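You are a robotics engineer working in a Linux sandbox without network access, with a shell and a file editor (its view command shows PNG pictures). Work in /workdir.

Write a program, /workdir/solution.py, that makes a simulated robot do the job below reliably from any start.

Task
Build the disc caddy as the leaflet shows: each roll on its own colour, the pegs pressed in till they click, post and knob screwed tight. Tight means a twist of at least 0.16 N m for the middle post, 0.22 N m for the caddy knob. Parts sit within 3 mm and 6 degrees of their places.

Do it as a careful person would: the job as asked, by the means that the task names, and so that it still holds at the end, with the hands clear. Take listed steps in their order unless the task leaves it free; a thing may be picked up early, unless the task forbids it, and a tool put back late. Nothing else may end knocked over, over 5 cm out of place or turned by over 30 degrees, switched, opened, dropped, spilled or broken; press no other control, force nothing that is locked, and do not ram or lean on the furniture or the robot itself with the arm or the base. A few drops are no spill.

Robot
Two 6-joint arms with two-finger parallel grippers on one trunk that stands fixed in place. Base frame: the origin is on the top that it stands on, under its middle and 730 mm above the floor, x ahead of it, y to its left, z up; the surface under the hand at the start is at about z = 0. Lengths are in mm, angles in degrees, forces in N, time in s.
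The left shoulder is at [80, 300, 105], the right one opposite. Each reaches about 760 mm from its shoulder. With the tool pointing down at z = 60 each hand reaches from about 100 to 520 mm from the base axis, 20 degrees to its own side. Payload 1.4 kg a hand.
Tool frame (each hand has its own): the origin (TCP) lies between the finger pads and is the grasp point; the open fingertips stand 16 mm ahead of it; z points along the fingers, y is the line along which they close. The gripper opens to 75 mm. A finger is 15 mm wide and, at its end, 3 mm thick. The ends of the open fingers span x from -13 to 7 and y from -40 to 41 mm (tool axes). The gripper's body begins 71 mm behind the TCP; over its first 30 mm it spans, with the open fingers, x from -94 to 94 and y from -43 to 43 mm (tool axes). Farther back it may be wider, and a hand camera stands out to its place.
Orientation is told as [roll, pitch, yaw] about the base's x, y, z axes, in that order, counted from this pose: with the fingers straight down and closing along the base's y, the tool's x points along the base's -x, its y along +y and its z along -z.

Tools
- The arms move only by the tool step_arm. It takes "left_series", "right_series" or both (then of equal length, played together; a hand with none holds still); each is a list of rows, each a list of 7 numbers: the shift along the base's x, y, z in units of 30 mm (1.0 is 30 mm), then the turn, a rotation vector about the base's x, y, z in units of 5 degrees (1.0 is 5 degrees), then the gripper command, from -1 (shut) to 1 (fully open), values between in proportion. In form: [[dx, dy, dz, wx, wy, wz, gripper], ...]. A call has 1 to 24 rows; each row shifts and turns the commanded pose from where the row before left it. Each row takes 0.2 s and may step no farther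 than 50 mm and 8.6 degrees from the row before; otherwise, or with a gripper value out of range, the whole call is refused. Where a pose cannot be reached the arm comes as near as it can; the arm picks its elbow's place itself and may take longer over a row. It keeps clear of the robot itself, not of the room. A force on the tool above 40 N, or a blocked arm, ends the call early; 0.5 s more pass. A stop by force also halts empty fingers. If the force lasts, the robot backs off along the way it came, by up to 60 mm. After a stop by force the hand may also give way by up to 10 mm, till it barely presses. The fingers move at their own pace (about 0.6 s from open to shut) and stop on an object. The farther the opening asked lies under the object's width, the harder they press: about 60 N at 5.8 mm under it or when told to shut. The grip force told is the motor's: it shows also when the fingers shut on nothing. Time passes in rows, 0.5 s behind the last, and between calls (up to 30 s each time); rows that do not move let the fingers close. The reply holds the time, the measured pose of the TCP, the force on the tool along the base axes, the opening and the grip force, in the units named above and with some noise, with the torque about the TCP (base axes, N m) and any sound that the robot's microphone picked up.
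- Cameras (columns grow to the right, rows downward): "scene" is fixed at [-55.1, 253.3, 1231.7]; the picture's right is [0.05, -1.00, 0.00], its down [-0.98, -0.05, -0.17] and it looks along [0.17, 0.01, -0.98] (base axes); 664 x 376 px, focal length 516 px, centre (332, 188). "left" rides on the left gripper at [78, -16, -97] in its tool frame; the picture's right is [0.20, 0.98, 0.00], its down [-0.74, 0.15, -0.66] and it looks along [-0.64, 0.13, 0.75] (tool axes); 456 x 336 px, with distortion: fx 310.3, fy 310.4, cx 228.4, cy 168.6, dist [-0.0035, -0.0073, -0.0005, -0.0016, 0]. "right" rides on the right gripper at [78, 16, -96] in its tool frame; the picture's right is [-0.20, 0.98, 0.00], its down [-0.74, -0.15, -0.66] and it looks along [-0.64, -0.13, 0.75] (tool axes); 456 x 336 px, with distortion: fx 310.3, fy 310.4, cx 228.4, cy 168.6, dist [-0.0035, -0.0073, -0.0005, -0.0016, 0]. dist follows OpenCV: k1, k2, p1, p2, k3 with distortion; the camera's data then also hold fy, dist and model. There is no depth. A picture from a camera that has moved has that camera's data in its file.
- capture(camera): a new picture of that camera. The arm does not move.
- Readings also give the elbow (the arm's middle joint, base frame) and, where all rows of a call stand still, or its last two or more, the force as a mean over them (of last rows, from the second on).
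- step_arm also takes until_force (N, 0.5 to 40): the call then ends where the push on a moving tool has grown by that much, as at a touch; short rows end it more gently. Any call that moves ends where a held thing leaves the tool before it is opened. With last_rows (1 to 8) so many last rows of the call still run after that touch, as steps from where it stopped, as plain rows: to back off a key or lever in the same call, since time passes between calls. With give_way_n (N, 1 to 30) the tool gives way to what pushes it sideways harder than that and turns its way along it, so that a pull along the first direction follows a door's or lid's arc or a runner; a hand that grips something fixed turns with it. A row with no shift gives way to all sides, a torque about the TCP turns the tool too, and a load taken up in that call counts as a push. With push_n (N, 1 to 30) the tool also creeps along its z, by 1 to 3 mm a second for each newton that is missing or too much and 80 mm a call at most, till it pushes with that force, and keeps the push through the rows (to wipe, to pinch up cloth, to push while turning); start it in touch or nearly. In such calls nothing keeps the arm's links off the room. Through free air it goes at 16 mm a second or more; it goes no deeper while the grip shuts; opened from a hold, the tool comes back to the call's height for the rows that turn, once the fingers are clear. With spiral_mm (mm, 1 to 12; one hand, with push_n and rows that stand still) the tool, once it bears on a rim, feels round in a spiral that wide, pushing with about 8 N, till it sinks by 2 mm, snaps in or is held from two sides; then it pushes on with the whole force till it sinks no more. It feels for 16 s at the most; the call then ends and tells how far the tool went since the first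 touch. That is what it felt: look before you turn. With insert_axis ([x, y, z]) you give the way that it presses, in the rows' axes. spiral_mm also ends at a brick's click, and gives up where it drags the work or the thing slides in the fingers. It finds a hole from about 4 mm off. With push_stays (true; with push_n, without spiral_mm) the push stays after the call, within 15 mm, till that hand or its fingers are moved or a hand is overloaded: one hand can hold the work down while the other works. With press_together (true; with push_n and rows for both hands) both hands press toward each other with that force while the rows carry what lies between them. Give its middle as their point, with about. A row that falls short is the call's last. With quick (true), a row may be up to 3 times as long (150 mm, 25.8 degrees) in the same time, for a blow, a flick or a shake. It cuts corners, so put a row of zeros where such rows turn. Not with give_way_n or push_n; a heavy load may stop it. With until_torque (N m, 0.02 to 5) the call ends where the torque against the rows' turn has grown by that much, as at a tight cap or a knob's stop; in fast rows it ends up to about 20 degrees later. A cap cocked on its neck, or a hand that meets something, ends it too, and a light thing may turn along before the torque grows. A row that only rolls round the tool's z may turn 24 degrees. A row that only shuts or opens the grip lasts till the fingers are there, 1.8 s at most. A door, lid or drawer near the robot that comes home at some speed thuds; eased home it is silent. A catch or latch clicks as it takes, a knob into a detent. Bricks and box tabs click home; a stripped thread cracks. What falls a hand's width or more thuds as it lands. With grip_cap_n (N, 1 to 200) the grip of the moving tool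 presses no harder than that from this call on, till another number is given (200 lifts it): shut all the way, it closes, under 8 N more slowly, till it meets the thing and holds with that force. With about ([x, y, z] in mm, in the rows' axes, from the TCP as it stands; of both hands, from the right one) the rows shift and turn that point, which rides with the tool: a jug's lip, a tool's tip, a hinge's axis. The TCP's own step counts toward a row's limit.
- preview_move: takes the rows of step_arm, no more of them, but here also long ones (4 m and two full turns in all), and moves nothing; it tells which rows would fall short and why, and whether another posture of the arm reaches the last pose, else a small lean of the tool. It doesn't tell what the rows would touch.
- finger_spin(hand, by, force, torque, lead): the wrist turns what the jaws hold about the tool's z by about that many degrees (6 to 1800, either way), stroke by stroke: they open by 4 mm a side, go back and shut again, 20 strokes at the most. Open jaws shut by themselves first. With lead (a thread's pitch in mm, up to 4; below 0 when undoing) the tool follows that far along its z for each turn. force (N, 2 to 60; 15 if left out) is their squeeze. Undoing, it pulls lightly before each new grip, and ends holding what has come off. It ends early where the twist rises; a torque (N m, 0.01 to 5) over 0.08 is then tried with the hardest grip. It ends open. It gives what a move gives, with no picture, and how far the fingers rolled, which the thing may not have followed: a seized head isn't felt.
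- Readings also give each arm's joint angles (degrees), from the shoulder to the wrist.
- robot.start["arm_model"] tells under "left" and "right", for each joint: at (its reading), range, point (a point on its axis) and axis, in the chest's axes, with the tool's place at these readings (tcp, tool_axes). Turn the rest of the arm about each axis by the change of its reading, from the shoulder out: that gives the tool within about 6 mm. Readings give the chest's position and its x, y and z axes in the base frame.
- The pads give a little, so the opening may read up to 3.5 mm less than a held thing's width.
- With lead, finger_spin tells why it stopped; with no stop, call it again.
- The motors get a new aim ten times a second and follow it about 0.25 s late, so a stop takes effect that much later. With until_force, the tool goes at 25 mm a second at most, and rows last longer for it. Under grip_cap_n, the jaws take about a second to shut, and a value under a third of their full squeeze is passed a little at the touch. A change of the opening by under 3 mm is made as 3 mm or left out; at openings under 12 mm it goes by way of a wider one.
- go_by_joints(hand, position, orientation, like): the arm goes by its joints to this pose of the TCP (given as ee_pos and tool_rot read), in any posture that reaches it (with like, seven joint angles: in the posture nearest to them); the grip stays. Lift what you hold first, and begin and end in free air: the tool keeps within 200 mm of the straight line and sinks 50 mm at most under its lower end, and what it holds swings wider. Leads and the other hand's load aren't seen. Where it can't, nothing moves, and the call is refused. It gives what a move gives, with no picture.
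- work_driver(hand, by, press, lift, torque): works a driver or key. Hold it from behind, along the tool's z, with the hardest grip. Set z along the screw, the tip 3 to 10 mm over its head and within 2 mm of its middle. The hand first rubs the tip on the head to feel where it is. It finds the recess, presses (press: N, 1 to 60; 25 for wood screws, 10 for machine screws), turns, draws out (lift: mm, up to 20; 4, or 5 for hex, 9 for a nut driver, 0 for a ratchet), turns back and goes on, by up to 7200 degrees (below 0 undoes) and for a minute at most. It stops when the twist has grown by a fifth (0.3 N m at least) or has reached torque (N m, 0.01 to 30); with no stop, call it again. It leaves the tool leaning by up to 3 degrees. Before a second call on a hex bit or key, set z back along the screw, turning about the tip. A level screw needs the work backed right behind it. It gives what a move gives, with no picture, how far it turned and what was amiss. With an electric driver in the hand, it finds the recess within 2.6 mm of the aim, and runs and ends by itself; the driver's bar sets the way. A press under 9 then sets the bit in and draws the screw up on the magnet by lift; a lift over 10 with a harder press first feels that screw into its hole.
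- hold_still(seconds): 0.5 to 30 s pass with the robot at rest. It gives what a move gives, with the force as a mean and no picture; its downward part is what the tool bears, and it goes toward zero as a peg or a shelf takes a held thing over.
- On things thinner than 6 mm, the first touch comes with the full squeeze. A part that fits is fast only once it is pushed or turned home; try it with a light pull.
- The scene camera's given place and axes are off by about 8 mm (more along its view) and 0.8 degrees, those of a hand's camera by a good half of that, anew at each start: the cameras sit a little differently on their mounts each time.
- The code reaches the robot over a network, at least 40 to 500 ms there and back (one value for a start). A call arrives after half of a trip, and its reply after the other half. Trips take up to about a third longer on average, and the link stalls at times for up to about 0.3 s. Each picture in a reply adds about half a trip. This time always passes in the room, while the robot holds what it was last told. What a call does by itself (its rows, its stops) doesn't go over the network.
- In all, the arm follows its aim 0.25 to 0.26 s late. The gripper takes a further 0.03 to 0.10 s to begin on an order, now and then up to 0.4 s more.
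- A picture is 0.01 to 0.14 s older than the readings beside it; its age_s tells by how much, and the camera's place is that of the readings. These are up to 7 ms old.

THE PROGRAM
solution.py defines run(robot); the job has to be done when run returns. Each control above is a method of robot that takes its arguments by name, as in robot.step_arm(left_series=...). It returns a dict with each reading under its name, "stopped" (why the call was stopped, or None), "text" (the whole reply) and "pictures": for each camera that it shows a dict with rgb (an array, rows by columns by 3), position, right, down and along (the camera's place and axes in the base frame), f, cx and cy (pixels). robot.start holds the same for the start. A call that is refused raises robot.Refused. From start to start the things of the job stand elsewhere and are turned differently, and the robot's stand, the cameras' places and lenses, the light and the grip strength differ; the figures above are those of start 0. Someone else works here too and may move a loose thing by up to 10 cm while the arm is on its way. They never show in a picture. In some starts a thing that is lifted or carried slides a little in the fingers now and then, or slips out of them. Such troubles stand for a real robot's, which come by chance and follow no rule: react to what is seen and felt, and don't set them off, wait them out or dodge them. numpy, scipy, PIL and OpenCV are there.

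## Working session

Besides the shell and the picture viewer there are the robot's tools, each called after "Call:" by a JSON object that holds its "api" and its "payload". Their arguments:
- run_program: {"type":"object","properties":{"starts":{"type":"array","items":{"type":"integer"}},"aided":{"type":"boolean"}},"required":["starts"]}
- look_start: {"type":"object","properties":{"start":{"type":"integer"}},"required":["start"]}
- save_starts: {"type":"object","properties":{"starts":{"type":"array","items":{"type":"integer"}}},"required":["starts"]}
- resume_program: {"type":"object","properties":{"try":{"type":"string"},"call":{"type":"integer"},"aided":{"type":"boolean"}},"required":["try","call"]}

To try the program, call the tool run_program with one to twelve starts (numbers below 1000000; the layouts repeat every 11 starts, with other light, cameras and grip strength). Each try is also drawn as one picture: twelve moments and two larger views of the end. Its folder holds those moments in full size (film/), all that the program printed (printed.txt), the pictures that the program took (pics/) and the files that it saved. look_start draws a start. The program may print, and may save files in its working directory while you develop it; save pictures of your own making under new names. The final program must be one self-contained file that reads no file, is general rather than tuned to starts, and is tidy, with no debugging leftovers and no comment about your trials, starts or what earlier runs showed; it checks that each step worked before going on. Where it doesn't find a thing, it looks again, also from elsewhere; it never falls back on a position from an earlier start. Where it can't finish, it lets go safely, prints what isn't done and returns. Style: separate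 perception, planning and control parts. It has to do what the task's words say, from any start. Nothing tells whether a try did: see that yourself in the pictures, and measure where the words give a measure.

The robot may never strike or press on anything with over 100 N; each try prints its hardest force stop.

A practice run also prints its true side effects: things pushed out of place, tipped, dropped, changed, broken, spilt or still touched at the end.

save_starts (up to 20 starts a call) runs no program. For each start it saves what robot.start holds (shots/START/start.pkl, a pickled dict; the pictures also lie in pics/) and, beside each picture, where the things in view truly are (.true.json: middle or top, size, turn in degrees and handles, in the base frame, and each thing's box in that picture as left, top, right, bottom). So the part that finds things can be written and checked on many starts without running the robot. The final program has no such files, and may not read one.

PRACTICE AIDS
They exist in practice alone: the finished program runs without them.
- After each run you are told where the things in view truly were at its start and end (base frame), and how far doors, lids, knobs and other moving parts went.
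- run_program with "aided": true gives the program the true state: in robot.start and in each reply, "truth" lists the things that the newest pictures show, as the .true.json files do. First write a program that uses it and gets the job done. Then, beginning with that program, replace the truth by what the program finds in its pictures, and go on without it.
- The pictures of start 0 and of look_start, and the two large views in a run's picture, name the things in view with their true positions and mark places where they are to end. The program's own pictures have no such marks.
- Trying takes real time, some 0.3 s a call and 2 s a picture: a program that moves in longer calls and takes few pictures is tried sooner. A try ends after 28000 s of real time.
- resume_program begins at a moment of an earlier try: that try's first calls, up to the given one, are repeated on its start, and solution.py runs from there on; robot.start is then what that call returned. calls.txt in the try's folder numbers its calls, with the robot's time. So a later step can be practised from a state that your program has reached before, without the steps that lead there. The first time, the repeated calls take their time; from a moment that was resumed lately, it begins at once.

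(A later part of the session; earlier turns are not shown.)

```bash
cd /workdir && cat src/35_world*
```

```text
# ======================================================================================
# Perception: what stands where
# ======================================================================================

FOUND = 0.3


@dataclass(eq=False)
class Thing:
    shape: Shape
    pose: np.ndarray = None

    @property
    def position(self):
        return self.pose[:3, 3]

    @property
    def cylinders(self):
        """Upright cylinders (x, y, radius, top) round the thing."""
        lean = length(self.pose[:2, 2])
        slices = np.array([(x, y, z, radius) for x, y, radius, bottom, top in self.shape.bulk
                           for z in np.linspace(top, bottom, round(lean * (top - bottom) / 8) + 1)])
        centres = carry(self.pose, slices[:, :3])
        return np.c_[centres[:, :2], slices[:, 3], centres[:, 2] + lean * slices[:, 3]]


@dataclass(eq=False)
class Part(Thing):
    """A part of the kit, with its place on the base. A peg also has its place in the rack."""
    kind: Kind = None
    seat: np.ndarray = None
    hole: np.ndarray = None
    fallen: bool = False
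    threaded: bool = False
    mounted: bool = False
    last_seen: np.ndarray = None

    @staticmethod
    def of(kind, seat, hole=None):
        return Part(kind.shape, None, kind, np.array(seat, float), hole)


def standing(spot, yaw=0.0):
    return pose_of((spot[0], spot[1], 0), rot_z(yaw))


def levelled(pose):
    return standing(pose[:3, 3], heading(pose[:3, 0]))


def spots_round(point, reach, step=2.5):
    return table_spots(point[:2] - reach, point[:2] + reach + 1, step)


def find_mount(view, mount, opening):
    """Where the camera sits on the hand, from the fingers' outline in its picture."""
    shape, view = finger_shape(opening), view.seen_from(mount)
    starts = [pose_of(mount[:3, :2] @ shift) for shift in itertools.product((0, -7, 7), repeat=2)]
    fit = best_fit(fit_pose(view, shape, np.eye(4), [6, 6, 6, 0.02, 0.02, 0.02], reaches=(16, 12, 8, 5, 3, 2, 2),
                            start=start) for start in starts)
    return shifted(mount, -fit.pose[:3, 3])


def search_base(views, filled=(), spots=None):
    """The likeliest level pose of the base, and its score."""
    spots = table_spots(TABLE_LOW, TABLE_HIGH, 5) if spots is None else spots
    centres = spots[np.argsort(-sifted_scores(views, BASE_EDGE, spots))[:250]]
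    fronts = [polar(1, angle) for angle in range(0, 360, 6)]
    centres, fronts = np.repeat(centres, len(fronts), 0), np.tile(fronts, (len(centres), 1))
    scores = probe_scores(views, base_probe(filled), centres, fronts=fronts)
    return standing(centres[scores.argmax()], heading(fronts[scores.argmax()])), float(scores.max())


def search_rack(views, filled, free):
    """The likeliest pose of the rack, given which of its holes have pegs in them, and its score."""
    spots = table_spots(TABLE_LOW, TABLE_HIGH, 2.5)
    rows = len(np.unique(spots[:, 0]))
    maps, best = [], (None, 0.0)
    for probe in (HOLE_PROBE, PEG.probe):
        scores = sifted_scores(views, probe, spots + RACK_HOLES[0][2] * UP) * free(spots)
        maps.append(np.pad(cv2.dilate(scores.reshape(rows, -1).astype(np.float32), np.ones((2, 2))), 40))
    for yaw in range(0, 360, 2):
        corners = np.round(np.array(RACK_HOLES) @ rot_z(yaw).T / 2.5).astype(int) + 40
        total = np.mean([maps[full][i:i + rows, j:j + len(spots) // rows] for full, (i, j, _) in zip(filled, corners)], 0)
        if total.max() > best[1]:
            best = standing(spots[total.argmax()] - 1.25, yaw), float(total.max())
    return best


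class World:
    """The kit as last seen. A part that is in the hand, or has not been found, has no pose."""

    def __init__(self, overview):
        self.room = Room(overview)
        self.base, self.rack = Thing(BASE_SHAPE), Thing(RACK_SHAPE)
        self.post = Part.of(POST, BASE_TOP * UP)
        self.rolls = {colour: Part.of(ROLLS[colour], POCKETS[colour] + BASE_TOP * UP) for colour in COLOURS}
        self.pegs = [Part.of(PEG, socket + (SOCKET_TOP - 10.5) * UP, hole) for socket, hole in zip(SOCKETS, RACK_HOLES)]
        self.lid, self.collar, self.knob = Part.of(LID, 114 * UP), Part.of(COLLAR, 140 * UP), Part.of(KNOB, 156 * UP)
        self.footprints, self.setbacks, self.base_in_doubt = [], [], False

    @property
    def parts(self):
        return [*self.rolls.values(), self.post, self.lid, self.collar, self.knob, *self.pegs]

    @property
    def steps(self):
        """The parts of each step, in the leaflet's order."""
        return [[self.post], list(self.rolls.values()), self.pegs, [self.lid], [self.collar], [self.knob]]

    @property
    def filled(self):
        return [colour for colour, roll in self.rolls.items() if roll.mounted]

    @property
    def caddy_shape(self):
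        return BASE_SHAPE.joined((part.shape, part.seat) for part in self.parts if part.mounted)

    def things(self, *but):
        return [thing for thing in (self.base, self.rack, *self.parts) if thing.pose is not None and thing not in but]

    def cylinders(self, *but):
        return np.vstack([np.zeros((0, 4))] + [thing.cylinders for thing in self.things(*but)])

    def ground(self, spots, margin, *but):
        """The height of the known things and of the robot within margin of each spot of the table."""
        heights = np.zeros(len(spots))
        for cylinder in np.vstack([self.cylinders(*but), ROBOT_CYLINDERS]):
            heights = np.maximum(heights, cylinder[3] * (spans(spots, cylinder) < cylinder[2] + margin))
        return heights

    def free(self, spots, *but):
        """Which spots of the table are not taken by a known thing or by the robot."""
        return self.ground(spots, 4, *but) == 0

    def kit_area(self, step, margin=0.0):
        """Spots of the table that lie between places where things of the kit have stood, or within margin of those."""
        hull = cv2.convexHull(np.array(self.footprints, np.float32))
        spots = table_spots(TABLE_LOW, TABLE_HIGH, step)
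        return spots[[cv2.pointPolygonTest(hull, spot[:2].tolist(), True) >= -margin for spot in spots]]

    def set_base(self, pose):
        self.base.pose = levelled(pose)
        for part in self.parts:
            if part.mounted:
                part.pose = self.base.pose @ pose_of(part.seat)

    def set_mounted(self, part):
        part.mounted, part.pose = True, self.base.pose @ pose_of(part.seat)

    def take_up(self, part):
        part.pose = part.hole = None

    def lose(self, part):
        """Forget where a part is, and with a peg in the rack also the rack and its other pegs."""
        lost = [part] if part.hole is None else [peg for peg in self.pegs if peg.hole is not None]
        for thing in lost:
            thing.last_seen, thing.pose = (part if part.hole is None else self.rack).position, None
        if part.hole is not None:
            self.rack.pose = None

    def set_rack(self, pose):
        self.rack.pose = levelled(pose)
        for peg in self.pegs:
            if peg.hole is not None:
                peg.pose = self.rack.pose @ pose_of(peg.hole)

    def search(self, views, part, spots=None):
        """Search the table for a loose part. Gives whether it was found."""
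        spots = table_spots(TABLE_LOW, TABLE_HIGH, 2.5) if spots is None else spots
        spots = spots[self.free(spots, part)]
        scores = sifted_scores(views, part.kind.probe, spots)
        note("search", part.kind.name, [(*spots[k].round().tolist(), round(float(scores[k]), 2)) for k in peaks(scores, spots, 30, 2)])  # DEV
        if len(spots) == 0 or scores.max() < FOUND:
            return False
        part.pose = standing(spots[scores.argmax()])
        return True

    def search_fallen(self, views, part):
        """Search for a part that lies on its side or stands on something. Gives whether it was found."""
        kind, spots, guesses = part.kind, self.kit_area(max(part.kind.radius / 4, 3), 80), []
        spots += np.outer(self.ground(spots, 0), UP)
        for axis in [UP] + [polar(1, angle) for angle in np.arange(0, 360, 600 / kind.height)]:
            feet = spots + (1 - axis[2]) * (kind.radius * UP - kind.height / 3 * axis)
            scores = sifted_scores(views, kind.probe, feet, axis)
            guesses.append((scores.max(), pose_of(feet[scores.argmax()], frames_along(axis, (1, 1, 1)))))
        guesses.sort(key=lambda guess: -guess[0])
        trials = [[self.fit_fallen(view, part, pose, 8) for view in views] for _, pose in guesses[:10]]
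        for (score, pose), fits in zip(guesses, trials): note("fallen", round(score, 2), pose[:3, 3], pose[:3, 2], [(round(f.support, 2), f.count) for f in fits if f.count > 30])  # DEV
        fits = max(trials, key=lambda fits: sum(fit.count * fit.support ** 3 for fit in fits))
        if sum(fit.support > 0.7 and fit.count > 30 for fit in fits) < 2:
            return False
        part.pose, part.fallen = best_fit(fits).pose, True
        return True

    def fit_fallen(self, view, part, pose, reach):
        middle = pose_of(carry(pose, part.kind.height / 3 * UP))
        return fit_pose(view, part.shape, pose, [reach, reach, 3, 4, 4, 6], self.things(part), (10, 8, 5, 3, 2, 2), middle)

    def search_pegs(self, views):
        """Search the table for the rack with the pegs that are still in it."""
        pegs = [peg for peg in self.pegs if peg.hole is not None]
        pose, score = search_rack(views, [peg in pegs for peg in self.pegs],
                                  lambda spots: self.free(spots, self.rack, *pegs))
        note("rack", pose[:3, 3], heading(pose[:3, 0]), score)  # DEV
        if score > 0.8 * FOUND:
            self.set_rack(pose)
        return score > 0.8 * FOUND

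    def search_again(self, views, part, near=None):
        if part.hole is not None:
            return self.search_pegs(views)
        views = [view.without(self.things(part, self.lid)) for view in views]
        return self.search(views, part, None if near is None else spots_round(near, 160))

    def search_base_again(self, views):
        """Search for the base round where it was. Gives whether it was found."""
        pose, _ = search_base(views, self.filled, spots_round(self.base.position, 130, 5))
        fit = best_fit(fit_pose(view, self.caddy_shape, pose, [10, 10, 1.5, 0.4, 0.4, 5], (), (14, 10, 6, 4, 3, 2, 2),
                                start=start) for view in views for start in (pose, self.base.pose))
        note("base again", difference(fit.pose, self.base.pose), fit.support, fit.count)  # DEV
        if fit.support > 0.5:
            self.set_base(fit.pose)
            self.base_in_doubt = False
        return fit.support > 0.5

    def sight_base(self, view):
        """The base's pose in the axes of a camera whose own pose is only roughly known, or None."""
        pose, score = search_base([view], self.filled)
        fit = fit_pose(view, self.caddy_shape, pose, [30, 30, 30, 6, 6, 6], reaches=(20, 14, 10, 6, 4, 3, 2, 2))
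        return inverse(view.pose) @ fit.pose if score > 0.2 and fit.support > 0.6 else None

    def take_in(self, views):
        """Search a survey for all that has not been found yet."""
        for part in self.parts:
            if part.pose is None and part.hole is None:
                self.search(views, part)
        if self.rack.pose is None:
            self.search_pegs(views)
        self.room.refine_walls(views)
        self.room.add_leaflets(views, self.cylinders())
        note("walls", self.room.left, self.room.right)  # DEV
        self.footprints += [thing.position[:2] for thing in self.things()]

    def locate(self, view, part, reach=10.0):
        """Measure a loose part that is expected within reach of where it was. Gives its pose in this picture, or None."""
        if part.hole is not None:
            return self.locate_in_rack(view, part)
        spots, height = spots_round(part.position, reach), part.position[2]
        scores = probe_scores([view], part.kind.probe, spots + height * UP)
        guess = raised(standing(spots[scores.argmax()]), height)
        fit = best_fit(fit_pose(view, part.shape, part.pose, [reach, reach, 1.2, 0.3, 0.3, 0.01], self.things(part),
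                                (8, 5, 3, 2, 2), start=start) for start in (part.pose, guess))
        note("locate", part.kind.name, fit.pose[:3, 3] - part.position, round(fit.support, 2), fit.count, round(scores.max(), 2))  # DEV
        if fit.support + scores.max() < 0.75 or fit.count < 12:
            return None
        part.pose = raised(standing(fit.pose[:3, 3]), height)
        return fit.pose

    def locate_in_rack(self, view, part):
        """Measure the rack with its pegs and its empty holes, and then one peg."""
        pegs = [peg for peg in self.pegs if peg.hole is not None]
        shape = RACK_SHAPE.joined((PEG.shape if peg in pegs else HOLE_SHAPE, hole) for peg, hole in zip(self.pegs, RACK_HOLES))
        starts = [shifted(self.rack.pose, aside * view.pose[:3, 0] * [1, 1, 0]) for aside in (0, -10, 10)]
        fit = best_fit(fit_pose(view, shape, self.rack.pose, [8, 8, 1.5, 0.4, 0.4, 4], self.things(self.rack, *pegs),
                                (10, 7, 5, 3, 2, 2), start=start) for start in starts)
        note("rack", difference(fit.pose, self.rack.pose), round(fit.support, 2), fit.count)  # DEV
        if fit.support < 0.55:
            return None
        self.set_rack(fit.pose)
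        expected = fit.pose @ pose_of(part.hole)
        fit = fit_pose(view, part.shape, expected, [0.6, 0.6, 0.2, 0.3, 0.3, 0.01], self.things(part), (4, 3, 2, 2))
        note("in rack", difference(fit.pose, expected), round(fit.support, 2), fit.count)  # DEV
        return fit.pose if fit.support > 0.45 else expected

    def locate_base(self, view, load=None):
        """Measure the base with what is on it. Gives its pose as this picture has it, or None."""
        mounted = [part for part in self.parts if part.mounted]
        others = self.things(self.base, *mounted) + ([] if load is None else [load])
        fit = fit_pose(view, self.caddy_shape, self.base.pose, [4, 4, 1.5, 0.4, 0.4, 3], others, (14, 8, 5, 3, 2, 2))
        note("base", difference(fit.pose, self.base.pose), round(fit.support, 2), fit.count)  # DEV
        if fit.support < 0.4 or fit.count < 40:
            return None
        self.set_base(fit.pose)
        return fit.pose

    def locate_seated(self, view, part, gap):
        """Measure a part that is about gap above its seat. Gives its pose and its offset from the seat, or None."""
        expected = self.base.pose @ pose_of(part.seat + gap * UP)
        part.pose = None
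        base = self.locate_base(view, Thing(part.shape, expected))
        if base is None:
            part.pose = expected
            return None
        seat = base @ pose_of(part.seat)
        fit = best_fit(fit_pose(view, part.shape, raised(seat, gap), [0.8, 0.8, 5, 1, 1, 0.01], self.things(),
                                start=raised(seat, gap + rise)) for rise in (-3, 0, 3, 6))
        offset = difference(inverse(seat) @ fit.pose, np.eye(4))
        note("seated", part.kind.name, offset, round(fit.support, 2), fit.count)  # DEV
        part.pose = self.base.pose @ pose_of(part.seat + offset[:3])
        return (fit.pose, offset) if fit.support > 0.55 else None

    def locate_held(self, view, tool, part, held):
        """Measure a part's pose in the tool's axes, or None. It can slide and tip between the pads."""
        pose, pads = tool @ held, tool @ pose_of(PAD)
        fit = fit_pose(view, part.shape, pose, [1.0, 0.3, 2.0, 0.3, 0.5, 0.1], self.things(), (8, 5, 3, 2, 2), pads)
        starts = [raised(swung(pose, pads[:3, 3], turn(tip * tool[:3, 1])), -slide)
                  for slide in (0, 4, 8, 13) for tip in (0, -8, 8)]
        slid = best_fit(fit_pose(view, part.shape, pose, [4, 0.3, 8, 0.3, 5, 0.1], self.things(), (8, 5, 3, 2, 2),
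                                 pads, start) for start in starts)
        note("held", part.kind.name, *(x for f in (fit, slid) for x in (difference(inverse(tool) @ f.pose, held), round(f.support, 2), f.count)))  # DEV
        if slid.support > fit.support + 0.2 and slid.count > fit.count:
            fit = slid
        return inverse(tool) @ fit.pose if fit.support > 0.45 else None

    def search_held(self, view, tool, part, held):
        """The likeliest pose in the tool's axes of a part that may have slid or swung far between the pads."""
        pads = tool @ pose_of(PAD)
        if fit_pose(view, part.shape, tool @ held, [1, 0.3, 2, 0.3, 0.5, 0.1], self.things(), frame=pads).support > 0.7:
            return held
        slides = np.arange(-12, part.kind.height - part.kind.grip_height, 6)
        starts = [swung(tool @ held @ pose_of(-slide * UP), pads[:3, 3], turn(tip * tool[:3, 1]))
                  for slide in slides for tip in (0, -10, 10, -22, 22, -35, 35, -50, 50, -70, 70, -90, 90)]
        fit = max((fit_pose(view, part.shape, start, [4, 0.3, 4, 0.3, 5, 0.1], self.things(), (8, 5, 3, 2, 2), pads)
                   for start in starts), key=lambda fit: fit.count * fit.support ** 2)
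        note("held search", part.kind.name, difference(inverse(tool) @ fit.pose, held), round(fit.support, 2), fit.count)  # DEV
        return inverse(tool) @ fit.pose if fit.support > 0.6 else held
```

```bash
cd /workdir && cat src/50_planning*
```

```text
# ======================================================================================
# Planning
# ======================================================================================

KIT_REACH = 600.0
BETWEEN_ARMS, SELF_GUARD = 65.0, 65.0
ROOM_TO_TAKE, ROOM_TO_LET_GO, AMPLE = 16.0, 8.0, 25.0


def at_height(pose, height):
    return raised(pose, height - pose[2, 3])


def distance_from_link(points, start, end):
    along = np.clip((points - start) @ (end - start) / length(end - start) ** 2, 0, 1)[:, None]
    return np.linalg.norm(points - start - along * (end - start), axis=1).min()


def distance_from_cylinder(points, x, y, radius, top):
    """The least distance of some points from an upright cylinder; below 0 inside it."""
    side, over = np.hypot(points[:, 0] - x, points[:, 1] - y) - radius, points[:, 2] - top
    gaps = np.sqrt(np.maximum(side, 0) ** 2 + np.maximum(over, 0) ** 2) + np.minimum(np.maximum(side, over), 0)
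    return gaps.min(initial=np.inf)


def load_points(shape, held):
    """Points round a held shape, in the tool's axes."""
    return carry(held, [(x, y, z) + polar(radius, angle) for x, y, radius, *heights in shape.bulk
                        for z in heights for angle in np.arange(0, 360, min(45, 600 / radius))])


def grip_of(kind, pitch):
    """The pose in the tool's axes of an upright part that has the pads on its axis."""
    pose = tool_pose(kind.grip_height * UP, 0, pitch)
    return inverse(shifted(pose, -pose[:3, :3] @ PAD))


def holding(held, foot, yaw):
    """The tool, facing along yaw, that has a part with the pose held in its axes standing at the pose foot."""
    tool = foot @ inverse(held)
    return swung(tool, foot[:3, 3], turn(foot[:3, 2] * (yaw - yaw_of(tool))))


def squared(held):
    """A part's pose in the tool's axes once the pads have centred it."""
    axis = unit(held[:3, 2] * [1, 0, 1])
    return pose_of(held[:3, 3] * [1, 0, 1], np.c_[np.cross([0, 1, 0], axis), [0, 1, 0], axis])


def joint_path(*stations):
    path = []
    for start, goal in zip(stations, stations[1:]):
        path += list(np.linspace(start, goal, int(abs(goal - start).max() / 3) + 2)[1:])
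    return path


def straight_path(model, start, goal):
    """Joint readings along the straight line between two tool poses."""
    step = difference(goal, start)
    count = int(max(length(step[:3]) / 15, length(step[3:]) / 5)) + 1
    return [model.angles(nudged(start, step * (k + 1) / count)) for k in range(count)]


def turning_path(model, start, centre, angle):
    """Joint readings for a turn about the vertical through centre."""
    angles = np.linspace(0, angle, int(abs(angle) / 4) + 2)[1:]
    return [model.angles(swung(start, centre, rot_z(part))) for part in angles]


class Planner:
    """Plans for one arm and its load among what is known, leaving out the things in but."""

    def __init__(self, arm, other, world, load, but):
        self.model, self.allows, self.world, self.but = arm.model, arm.allows, world, but
        self.hand = np.vstack([hand_points(round(arm.opening), 12), load])
        things = world.cylinders(*but)
        self.floor = max(POST.height, *things[:, 3], 0) + 15
        self.other_upper_arm = other.model.links(other.angles)[:2]
        other_arm = np.linspace(other.model.foot, carry(other.tool, (-110, 0, -160)), 5)
        self.cylinders = np.vstack([things, ROBOT_CYLINDERS, [(x, y, 60, 900) for x, y, _ in other_arm]])

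    def clearance(self, pose, points):
        """How far points in the tool's axes stay from the things, the room and the robot itself."""
        points, q = carry(pose, points), self.model.angles(pose)
        if q is None:
            return -99.0
        shoulder, elbow, wrist = self.model.links(q)
        own = distance_from_link(points, shoulder, elbow) - UPPER_ARM_RADIUS
        points = np.vstack([points, carry(wrist, WRIST_MOTOR)])
        other = distance_from_link(points, *self.other_upper_arm) - UPPER_ARM_RADIUS - BETWEEN_ARMS
        least = min(own, other, self.world.room.clearance(points), AMPLE)
        low, high = points.min(0) - AMPLE, points.max(0) + AMPLE
        outside = np.maximum(low[:2] - self.cylinders[:, :2], self.cylinders[:, :2] - high[:2]).max(1)
        for x, y, radius, top in self.cylinders[(outside < self.cylinders[:, 2]) & (self.cylinders[:, 3] > low[2])]:
            least = min(least, distance_from_cylinder(points[points[:, 2] < top + AMPLE], x, y, radius, top))
        return float(least)

    def permitted(self, pose, rise, depth, opening):
        """Whether the robot's own guard lets the tool go from rise above a pose to depth below it."""
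        closer = shifted(pose, -polar(3, self.model.bearing(pose[:3, 3])))
        points = carry(raised(closer, -depth), hand_points(FULL_OPENING))
        if all(distance_from_cylinder(points, *fixed) > SELF_GUARD for fixed in ROBOT_CYLINDERS if fixed[3] > 50):
            return True
        return self.allows([raised(closer, rise), raised(closer, -depth)], opening)

    def reachable(self, pose, margin=4.0):
        """The pose, tipped outward and untwisted about the tool's point as the wrist needs; None if out of reach."""
        axis = polar(1, self.model.bearing(pose[:3, 3]) - 90)
        for tilt in np.arange(0, 56, 1.5):
            tipped = pose_of(pose[:3, 3], turn(axis * tilt) @ pose[:3, :3])
            q = self.model.angles(tipped)
            excess = 0 if q is None else abs(q[5]) - JOINT_RANGE[5, 1] + margin
            if excess > 0:
                tipped = tipped @ pose_of(rotation=rot_z(math.copysign(1.3 * excess + 0.5, q[5] * self.model.chain.sign)))
                q = self.model.angles(tipped)
            if joint_margin(q) >= margin:
                return tipped
        return None

    def above(self, pose):
        """The lowest reachable pose over this one at which hand and load are above all things."""
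        for _ in range(12):
            tipped = self.reachable(pose)
            lack = 0 if tipped is None else self.floor - carry(tipped, self.hand)[:, 2].min()
            if lack < 1:
                break
            pose = raised(pose, lack + 1)
        return tipped

    def leads_to(self, over, pose):
        """Whether a higher pose is clear and needs little tipping."""
        return over is not None and length(difference(over, pose)[3:]) < 33 and self.clearance(over, self.hand) > 1

    def highest(self, pose, rise):
        """The highest pose, up to rise over this one, that leads to it."""
        options = (self.reachable(raised(pose, height)) for height in np.arange(rise, 0, -12))
        return next((option for option in options if self.leads_to(option, pose)), pose)

    def gate(self, pose):
        """The pose over this one that is above all things, or else as high as the arm gets there."""
        over = self.above(pose)
        return over if self.leads_to(over, pose) else self.highest(pose, 150)

    def upright_path(self, pose, start, goal):
        """Joint readings on the vertical through a pose from one height of the tool to another."""
        heights = np.linspace(start, goal, int(abs(goal - start) / 12) + 2)[1:]
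        poses = [self.reachable(at_height(pose, height), 2.0) for height in heights]
        return [None if pose is None else self.model.angles(pose) for pose in poses]

    def crossing(self, first, last):
        """A short path of joint readings between two high poses that keeps well clear, else the clearest, or None.

        Near a tight end it is enough to draw away from what is close."""
        ground, model = self.model.foot * [1, 1, 0], self.model
        stations = [model.angles(first), model.angles(last)]
        ends = [(first, self.clearance(first, self.hand) - 1), (last, max(self.clearance(last, self.hand) - 1, 0))]

        def room_at(pose):
            clearance = self.clearance(pose, self.hand)
            leaving = any(clearance > least + length((pose - end)[:3, 3]) / 10 for end, least in ends)
            return AMPLE if leaving else clearance

        @functools.cache
        def room(one, other):
            return min(room_at(model.tool(q)) for q in joint_path(stations[one], stations[other])[::2])

        if room(0, 1) > 12:
            return joint_path(*stations)
        vias = [self.above(tool_pose(ground + polar(reach, bearing) + self.floor * UP, bearing))
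                for bearing in range(-90, 91, 20) for reach in (210, 290)]
        stations += [model.angles(via) for via in vias if via is not None]
        chains = [(0, *stops, 1) for count in range(3) for stops in itertools.permutations(range(2, len(stations)), count)]
        chains.sort(key=lambda chain: sum(length((stations[i] - stations[k]) * [2, 1, 1, 0.5, 0.5, 0.3]) + 10
                                          for i, k in zip(chain, chain[1:])))
        for wanted in (12, 6, 1):
            for chain in chains:
                if all(room(*edge) > wanted for edge in zip(chain, chain[1:])):
                    return joint_path(*(stations[k] for k in chain))
        return None

    def route(self, start, goal):
        """Three legs of joint readings: up from start, across above the things, and down to goal. Or None."""
        first, last = self.gate(start), self.gate(goal)
        across = self.crossing(first, last)
        if across is None:
            return None
        return (self.upright_path(start, start[2, 3], first[2, 3]) if first[2, 3] > start[2, 3] + 1 else [], across,
                self.upright_path(goal, last[2, 3], goal[2, 3]) if last[2, 3] > goal[2, 3] + 1 else [])

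    def overhead(self, spot, yaw, pitch, margin=25.0):
        """A pose with the fingers above all things at a spot, or None if it is too close to anything."""
        pose = self.reachable(tool_pose((spot[0], spot[1], self.floor + margin), yaw, pitch))
        clear = pose is not None and self.clearance(pose, hand_points(FULL_OPENING)) > margin - 10
        return pose if clear else None

    def viewing_pose(self, lens, foot, height, yaw):
        """A pose above all things, facing along yaw if it can, from which the camera sees a part past the fingers."""
        view, hand = copy.copy(lens), hand_points(FULL_OPENING)
        for swing, distance in itertools.product((0, -35, 35, -70, 70, -110, 110, 180), range(0, 200, 15)):
            pose = self.above(tool_pose(foot - polar(distance, yaw + swing), yaw + swing))
            if pose is not None:
                view.pose = pose @ self.model.mount
                pixels = view.project(foot + np.outer(np.linspace(0, height, 4), UP))
                framed = pixels[:, 1].min() > 50 and abs(pixels - view.centre).max() < 150
                if framed and view.shows(pixels).all() and self.clearance(pose, hand) > 8:
                    return pose
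        return None

    def parking_pose(self):
        """High up, and swung outward as far as the room allows."""
        foot, sign = self.model.foot, self.model.chain.sign
        poses = [self.reachable(tool_pose(foot + polar(190, sign * bearing) + 160 * UP, sign * bearing, 20))
                 for bearing in range(45, -30, -5)]
        return next((pose for pose in poses if self.clearance(pose, hand_points(FULL_OPENING)) > 20), poses[-1])

    def survey_poses(self, lens, count, spots=None):
        """Poses from which the hand's camera sees the spots, or the table round this arm, from two sides."""
        foot, room = self.model.foot, self.world.room
        middle = foot if self.world.base.pose is None else self.world.base.position
        if spots is None:
            spots = table_spots((50, room.right), (520, room.left - 40), 30)
            spots = spots[self.world.free(spots, *self.world.things())]
            spots = spots[np.maximum(spans(spots, foot), spans(spots, middle)) < KIT_REACH]
        options, view = [], copy.copy(lens)
        for bearing, reach, yaw, pitch in itertools.product(range(-90, 91, 15), (190, 260), range(-100, 101, 50), (0, 14)):
            pose = self.overhead(foot + polar(reach, bearing), bearing + yaw, pitch) if reach < 200 or pitch else None
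            if pose is not None and length((pose[:3, 3] - middle)[:2]) < KIT_REACH:
                view.pose = pose @ self.model.mount
                ends = [spots, spots + 70 * UP]
                seen = np.all([view.shows(view.project(points), 20) for points in ends], axis=0)
                distance = np.linalg.norm(spots - view.eye, axis=1)
                options.append((pose, seen * np.clip(1.6 - distance / 560, 0, 1)))
        chosen, need = [], np.ones(len(spots))
        while options and len(chosen) < count:
            pose, gain = options.pop(int(np.argmax([gain @ need for _, gain in options])))
            chosen.append(pose)
            need *= 1 - 0.8 * gain
        return sorted(chosen, key=lambda pose: self.model.bearing(pose[:3, 3]))

    def calibration_poses(self, centre, count):
        """Poses as unlike as can be, from which the camera sees the whole base between the open fingers."""
        model, bearing, options = self.model, self.model.bearing(centre), []
        for yaw, distance, pitch in itertools.product(range(-90, 91, 15), range(50, 351, 25), (0, 15, 30)):
            spot = centre - polar(distance, bearing + yaw)
            pose = self.overhead(spot, bearing + yaw, pitch) if spot[0] < centre[0] + 20 else None
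            if pose is not None:
                x, y, depth = carry(inverse(pose @ model.mount), centre + BASE_TOP * UP)
                if abs(x / depth) < 0.25 and -0.3 < y / depth < -0.05:
                    options.append((model.angles(pose), pose, depth))
        options = [option for option in options if option[2] < min(depth for *_, depth in options) + 110]
        chosen = [min(options, key=lambda option: abs(option[0][5]) + option[2])] if options else []
        while 0 < len(chosen) < count:
            chosen.append(max(options, key=lambda option: min(
                length((option[0] - other[0]) * [1, 1, 1, 1, 1, 0.4]) for other in chosen)))
        return [pose for _, pose, _ in sorted(chosen, key=lambda option: option[0][5])]

    def grasp_merit(self, kind, held, foot, yaw, rise, room, rival=-99.0):
        """How good it is to hold a part so at a place and to move it straight up by rise; below 0 by what it lacks.

        The reckoning ends early where it cannot beat the merit of a rival."""
        pose = holding(held, pose_of(foot), yaw)
        margin = min(self.model.margin(raised(pose, height)) for height in (0, rise)) - 2.5
        if margin < 0:
            return margin - 2
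        failed = any(length(step[:2]) < 40 and length(step[3:]) < 20
                     for step in (difference(pose, setback) for setback in self.world.setbacks))
        merit = 25 + min(margin, 6) - abs(yaw - self.model.bearing(foot)) / 30 - 15 * failed
        if merit + 12 <= rival:
            return merit
        clearance = self.clearance(pose, hand_points(kind.grip_width + room, 5)) - 2
        if clearance < 0:
            return clearance
        merit += min(clearance, 12)
        if merit <= rival:
            return merit
        eye, middle = carry(pose, self.model.mount[:3, 3]), foot + np.outer([0.05, 0.3, 0.6], kind.height * UP)
        near = [thing for thing in self.world.things(*self.but) if length(thing.position - foot) < 220]
        return merit - 4 * np.mean(np.any([thing.shape.blocks(thing.pose, middle, eye, 3) for thing in near], axis=0))

    def best_yaw(self, kind, held, foot, rise, room, depth=4.0):
        """The merit and the yaw of the best way to hold a part at a place."""
        yaws = [self.model.bearing(foot) + twist for twist in sorted(range(-130, 131, 5), key=abs)]
        while True:
            best = (-99.0, 0.0)
            for yaw in yaws:
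                best = max(best, (self.grasp_merit(kind, held, foot, yaw, rise, room, best[0]), yaw))
            if best[0] < -2 or self.permitted(holding(held, pose_of(foot), best[1]), rise, depth, kind.grip_width + room):
                return best
            yaws.remove(best[1])

    def taking(self, kind, held, foot):
        return self.best_yaw(kind, held, foot, 15, ROOM_TO_TAKE)

    def giving(self, kind, held, foot):
        if foot[2] < 1:
            return self.best_yaw(kind, held, foot, 15, ROOM_TO_LET_GO)
        return self.best_yaw(kind, held, foot, kind.entry + 5, ROOM_TO_LET_GO, 18 if kind is PEG else 4)

    def widest_stroke(self, kind, held, foot):
        """The first and the last yaw of the widest clockwise turn that the hand can give a part."""
        def free(yaw):
            return (self.grasp_merit(kind, held, foot, yaw, 2, ROOM_TO_TAKE) > 0
                    and self.permitted(holding(held, pose_of(foot), yaw), 2, 2, kind.grip_width + ROOM_TO_TAKE))

        yaws = self.model.bearing(foot) + np.arange(105, -106, -7.5)
        runs = [list(run) for good, run in itertools.groupby(yaws, free) if good]
        return max(((run[0], run[-1]) for run in runs), key=lambda ends: ends[0] - ends[1], default=(0, 0))

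    def best_strokes(self, kind, foot):
        """The grip with which a part is best screwed down, and the first and the last yaw of its strokes."""
        options = [(pitch, *self.widest_stroke(kind, grip_of(kind, pitch), foot)) for pitch in kind.pitches]
        pitch, first, last = max(options, key=lambda option: (option[1] - option[2]) * (1 - option[0] / 60))
        return grip_of(kind, pitch), first, last

    def best_grip(self, kind, start, goal):
        """The grip with which a part is best taken from start to goal, or None."""
        best, rank = None, 0.0
        for k, pitch in enumerate(kind.pitches):
            grip = grip_of(kind, pitch)
            merit = self.taking(kind, grip, start)[0]
            if merit - 1.5 * k > rank:
                merit = min(merit, self.giving(kind, grip, goal)[0])
            if merit - 1.5 * k > rank:
                best, rank = grip, merit - 1.5 * k
        note("grip", kind.name, None if best is None else round(math.degrees(math.asin(-best[0, 2]))), round(rank))  # DEV
        return best

    def free_spots(self, part, taker):
        """Places among the kit's own things with room for a part, those handy for this arm and one at taker first."""
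        spots = self.world.kit_area(20.0)
        things = np.vstack([self.world.cylinders(part), ROBOT_CYLINDERS])
        room = (spans(spots[:, None], things) - things[:, 2]).min(1) - part.kind.radius
        strain = np.max([abs(spans(spots, foot) - 330) for foot in (self.model.foot, taker)], 0)
        cost = strain - 4 * np.minimum(room, 40)
        return [spots[k] for k in np.argsort(cost) if room[k] > 15]
```

```bash
cd /workdir && cat src/60_control*
```

```text
# ======================================================================================
# Control
# ======================================================================================

ROW_UNITS = np.array([30, 30, 30, 5, 5, 5])


def jaw_value(opening):
    return float(np.clip(2 * opening / FULL_OPENING - 1, -1, 1))


class Trouble(Exception):
    """A step did not go as planned."""


class Arm:
    """One arm, moved in terms of where its tool truly is."""

    FRICTION_BAND = np.array([0.22, 0.33, 0.28, 0.28, 0.24, 0.3])
    STIFFNESS = np.radians([80, 80, 80, 10, 10, 10])

    def __init__(self, robot, side):
        self.robot, self.side, self.reading = robot, side, robot.start
        self.chain = Chain(side)
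        first = View(robot.start["pictures"][side])
        self.model = ArmModel(self.chain, find_mount(first, inverse(self.read_pose) @ first.pose, self.opening))
        self.lens = self.masked(first, 0.0)
        self.calibrated = self.clicked = False
        self.cast = np.zeros(3)
        self.jaw = 1.0
        self.lead = np.zeros(6)
        self.command = self.read_pose

    def read(self, name):
        return np.array(self.reading[f"{self.side}_{name}"], float)

    @property
    def read_pose(self):
        rotation = Rotation.from_euler("xyz", self.read("tool_rot"), degrees=True).as_matrix()
        return pose_of(self.read("ee_pos"), rotation @ TOOL_DOWN)

    @property
    def angles(self):
        return self.chain.inverse(self.read_pose)

    @property
    def tool(self):
        return self.model.tool(self.angles)

    @property
    def opening(self):
        return float(self.read("opening"))

    @property
    def hindered(self):
        """Whether the last call was cut short, or a link touched something."""
        return bool(self.reading["stopped"]) or "leant on" in self.reading["text"]

    @property
    def strain(self):
        """How far the commanded pose lies beyond the measured one."""
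        return difference(self.command, self.read_pose)

    def masked(self, view, opening):
        view = view.seen_from(self.model.mount)
        view.hide(corners.reshape(8, 3) for corners in hand_sections(opening, HAND_BOXES[:1]))
        return view

    def look(self):
        view = self.masked(View(self.robot.capture(camera=self.side)["pictures"][self.side]), self.opening)
        view.angles, view.cast = self.angles, self.cast
        view.pose = self.model.camera(view.angles)
        return view

    def revise(self, views):
        """Bring earlier views up to date with the model."""
        for view in views:
            view.pose, view.cast = self.model.camera(view.angles), self.cast
        return views

    def allows(self, tools, opening):
        """Whether the robot's guard against meeting itself lets the tool have these poses."""
        via = shifted(tools[0], polar(120, self.model.bearing(tools[0][:3, 3])))
        angles = [self.model.angles(tool) for tool in tools]
        if any(q is None for q in angles):
            return False
        poses = [self.command, via, *map(self.chain.forward, angles)]
        rows = [[*(difference(after, before) / ROW_UNITS).tolist(), jaw_value(opening)]
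                for before, after in zip(poses, poses[1:])]
        text = self.robot.preview_move(**{f"{self.side}_series": rows})["text"]
        short = re.search(r"fall short: row ([\d, ]+)", text)
        return short is None or short[1].strip() == "1" or "would meet" not in text

    def send(self, steps, **options):
        """Play steps (shift in mm, turn in degrees). Gives the reason for an early end, or None."""
        for first in range(0, len(steps), 24):
            batch = np.array(steps[first:first + 24], float)
            rows = [[*row, self.jaw] for row in (batch / ROW_UNITS).tolist()]
            self.reading = self.robot.step_arm(**{f"{self.side}_series": rows}, **options)
            self.clicked |= any(sound in str(self.reading.get("heard")) for sound in ("snap", "click"))
            rebased = self.reading["stopped"] or "out of reach" in self.reading["text"]
            self.command = self.read_pose if rebased else functools.reduce(nudged, batch, self.command)
            if self.reading["stopped"]:
                break
        return self.reading["stopped"]

    def follow(self, path, pace=40.0, rest=0, **options):
        """Go through joint readings at up to pace mm a row, each joint's aim leading by its friction band."""
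        if any(q is None for q in path):
            raise Trouble("a pose is out of reach")
        path = np.array([self.angles, *path])
        aims, lead = [path[0] + self.lead], self.lead
        for before, after in zip(path, path[1:]):
            lead = np.clip(lead + 0.7 * (after - before), -self.FRICTION_BAND, self.FRICTION_BAND)
            aims.append(after + lead)
        poses = [self.chain.forward(q) for q in aims]
        steps = [difference(after, before) for before, after in zip(poses, poses[1:])]
        run = np.cumsum([0] + [max(length(step[:3]) / pace, length(step[3:]) / min(pace / 2, 8)) + 1e-6
                               for step in steps])
        for count in itertools.count(1):
            speeds = np.minimum(1, np.minimum(np.arange(1, count + 1) / 2, np.arange(count, 0, -1) / 2.5))
            if speeds.sum() >= run[-1]:
                break
        stops = np.r_[0, np.cumsum(speeds)] * run[-1] / speeds.sum()
        poses = [self.chain.forward(q) for q in np.array([np.interp(stops, run, q) for q in np.array(aims).T]).T]
        steps = [difference(after, before) for before, after in zip(poses, poses[1:])]
        stopped = self.send(steps + [np.zeros(6)] * rest, **options)
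        self.lead = np.clip(aims[-1] - self.angles, -self.FRICTION_BAND, self.FRICTION_BAND)
        return stopped

    def glide(self, goal, pace=25.0, **options):
        """Go straight to a pose."""
        return self.follow(straight_path(self.model, self.tool, goal), pace, **options)

    def settle(self, goal, point=(0, 0, 0), tolerance=0.6, tries=8):
        """Correct the pose until a point of the tool is within tolerance across. Gives what is left."""
        for attempt in range(tries + 1):
            miss = carry(goal, point) - carry(self.tool, point)
            turned = length(difference(goal, self.tool)[3:])
            note('  settle', miss, round(turned, 2))  # DEV
            if attempt == tries or length(miss[:2]) < tolerance and abs(miss[2]) < tolerance + 0.7 and turned < 0.8:
                return length(miss[:2])
            if self.glide(goal) or attempt > 0 and self.read("ft_force")[2] > 16 and miss[2] < -3:
                raise Trouble("the hand is held back")

    def press(self, point, forces):
        """Push straight down at a point of the tool, harder and harder, until a click is heard or the tool gives way.

        Each joint's aim leads by as much as it yields under that force, so the tool keeps its place and its lean."""
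        q = self.angles
        start, points, axes = self.chain.frames(q)
        yields = (np.cross(carry(start, point) - points, -UP / 1000) * axes).sum(1) / self.STIFFNESS
        aims = [self.chain.forward(q + force * yields) for force in (0, *forces)]
        for before, after in zip(aims, aims[1:]):
            stopped = self.send([difference(after, before) / 2] * 2 + [np.zeros(6)])
            moved = difference(self.read_pose, start)
            note("press", moved, self.read("ft_force"), self.clicked)  # DEV
            if self.clicked or stopped or length(moved[:2]) > 4 or moved[2] < -6.5:
                break

    def ease(self, slack):
        """Take back a push: go back to the strain that the arm had in free air."""
        step = slack - self.strain
        count = int(max(length(step[:3]) / 10, length(step[3:]) / 4)) + 1
        self.send([step / count] * count)

    def travel(self, legs):
        if legs is None:
            raise Trouble("no clear way to a pose")
        for leg in filter(None, legs):
            if leg[-1] is not None and abs(leg[-1] - self.angles).max() < 0.7:
                continue
            stopped = self.follow(leg, rest=1)
            if stopped or length(difference(self.model.tool(leg[-1]), self.tool)[:3]) > 25:
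                raise Trouble(f"stopped on the way: {stopped or 'out of reach'}")

    def holds_something(self):
        """Shut the jaws, and tell whether anything is between them."""
        self.jaw = -1.0
        for _ in range(3):
            if not self.send([np.zeros(6)] * 8):
                break
        return self.opening > 4

    def set_jaws(self, opening, **options):
        self.jaw = jaw_value(opening)
        self.send([np.zeros(6)], **options)
```

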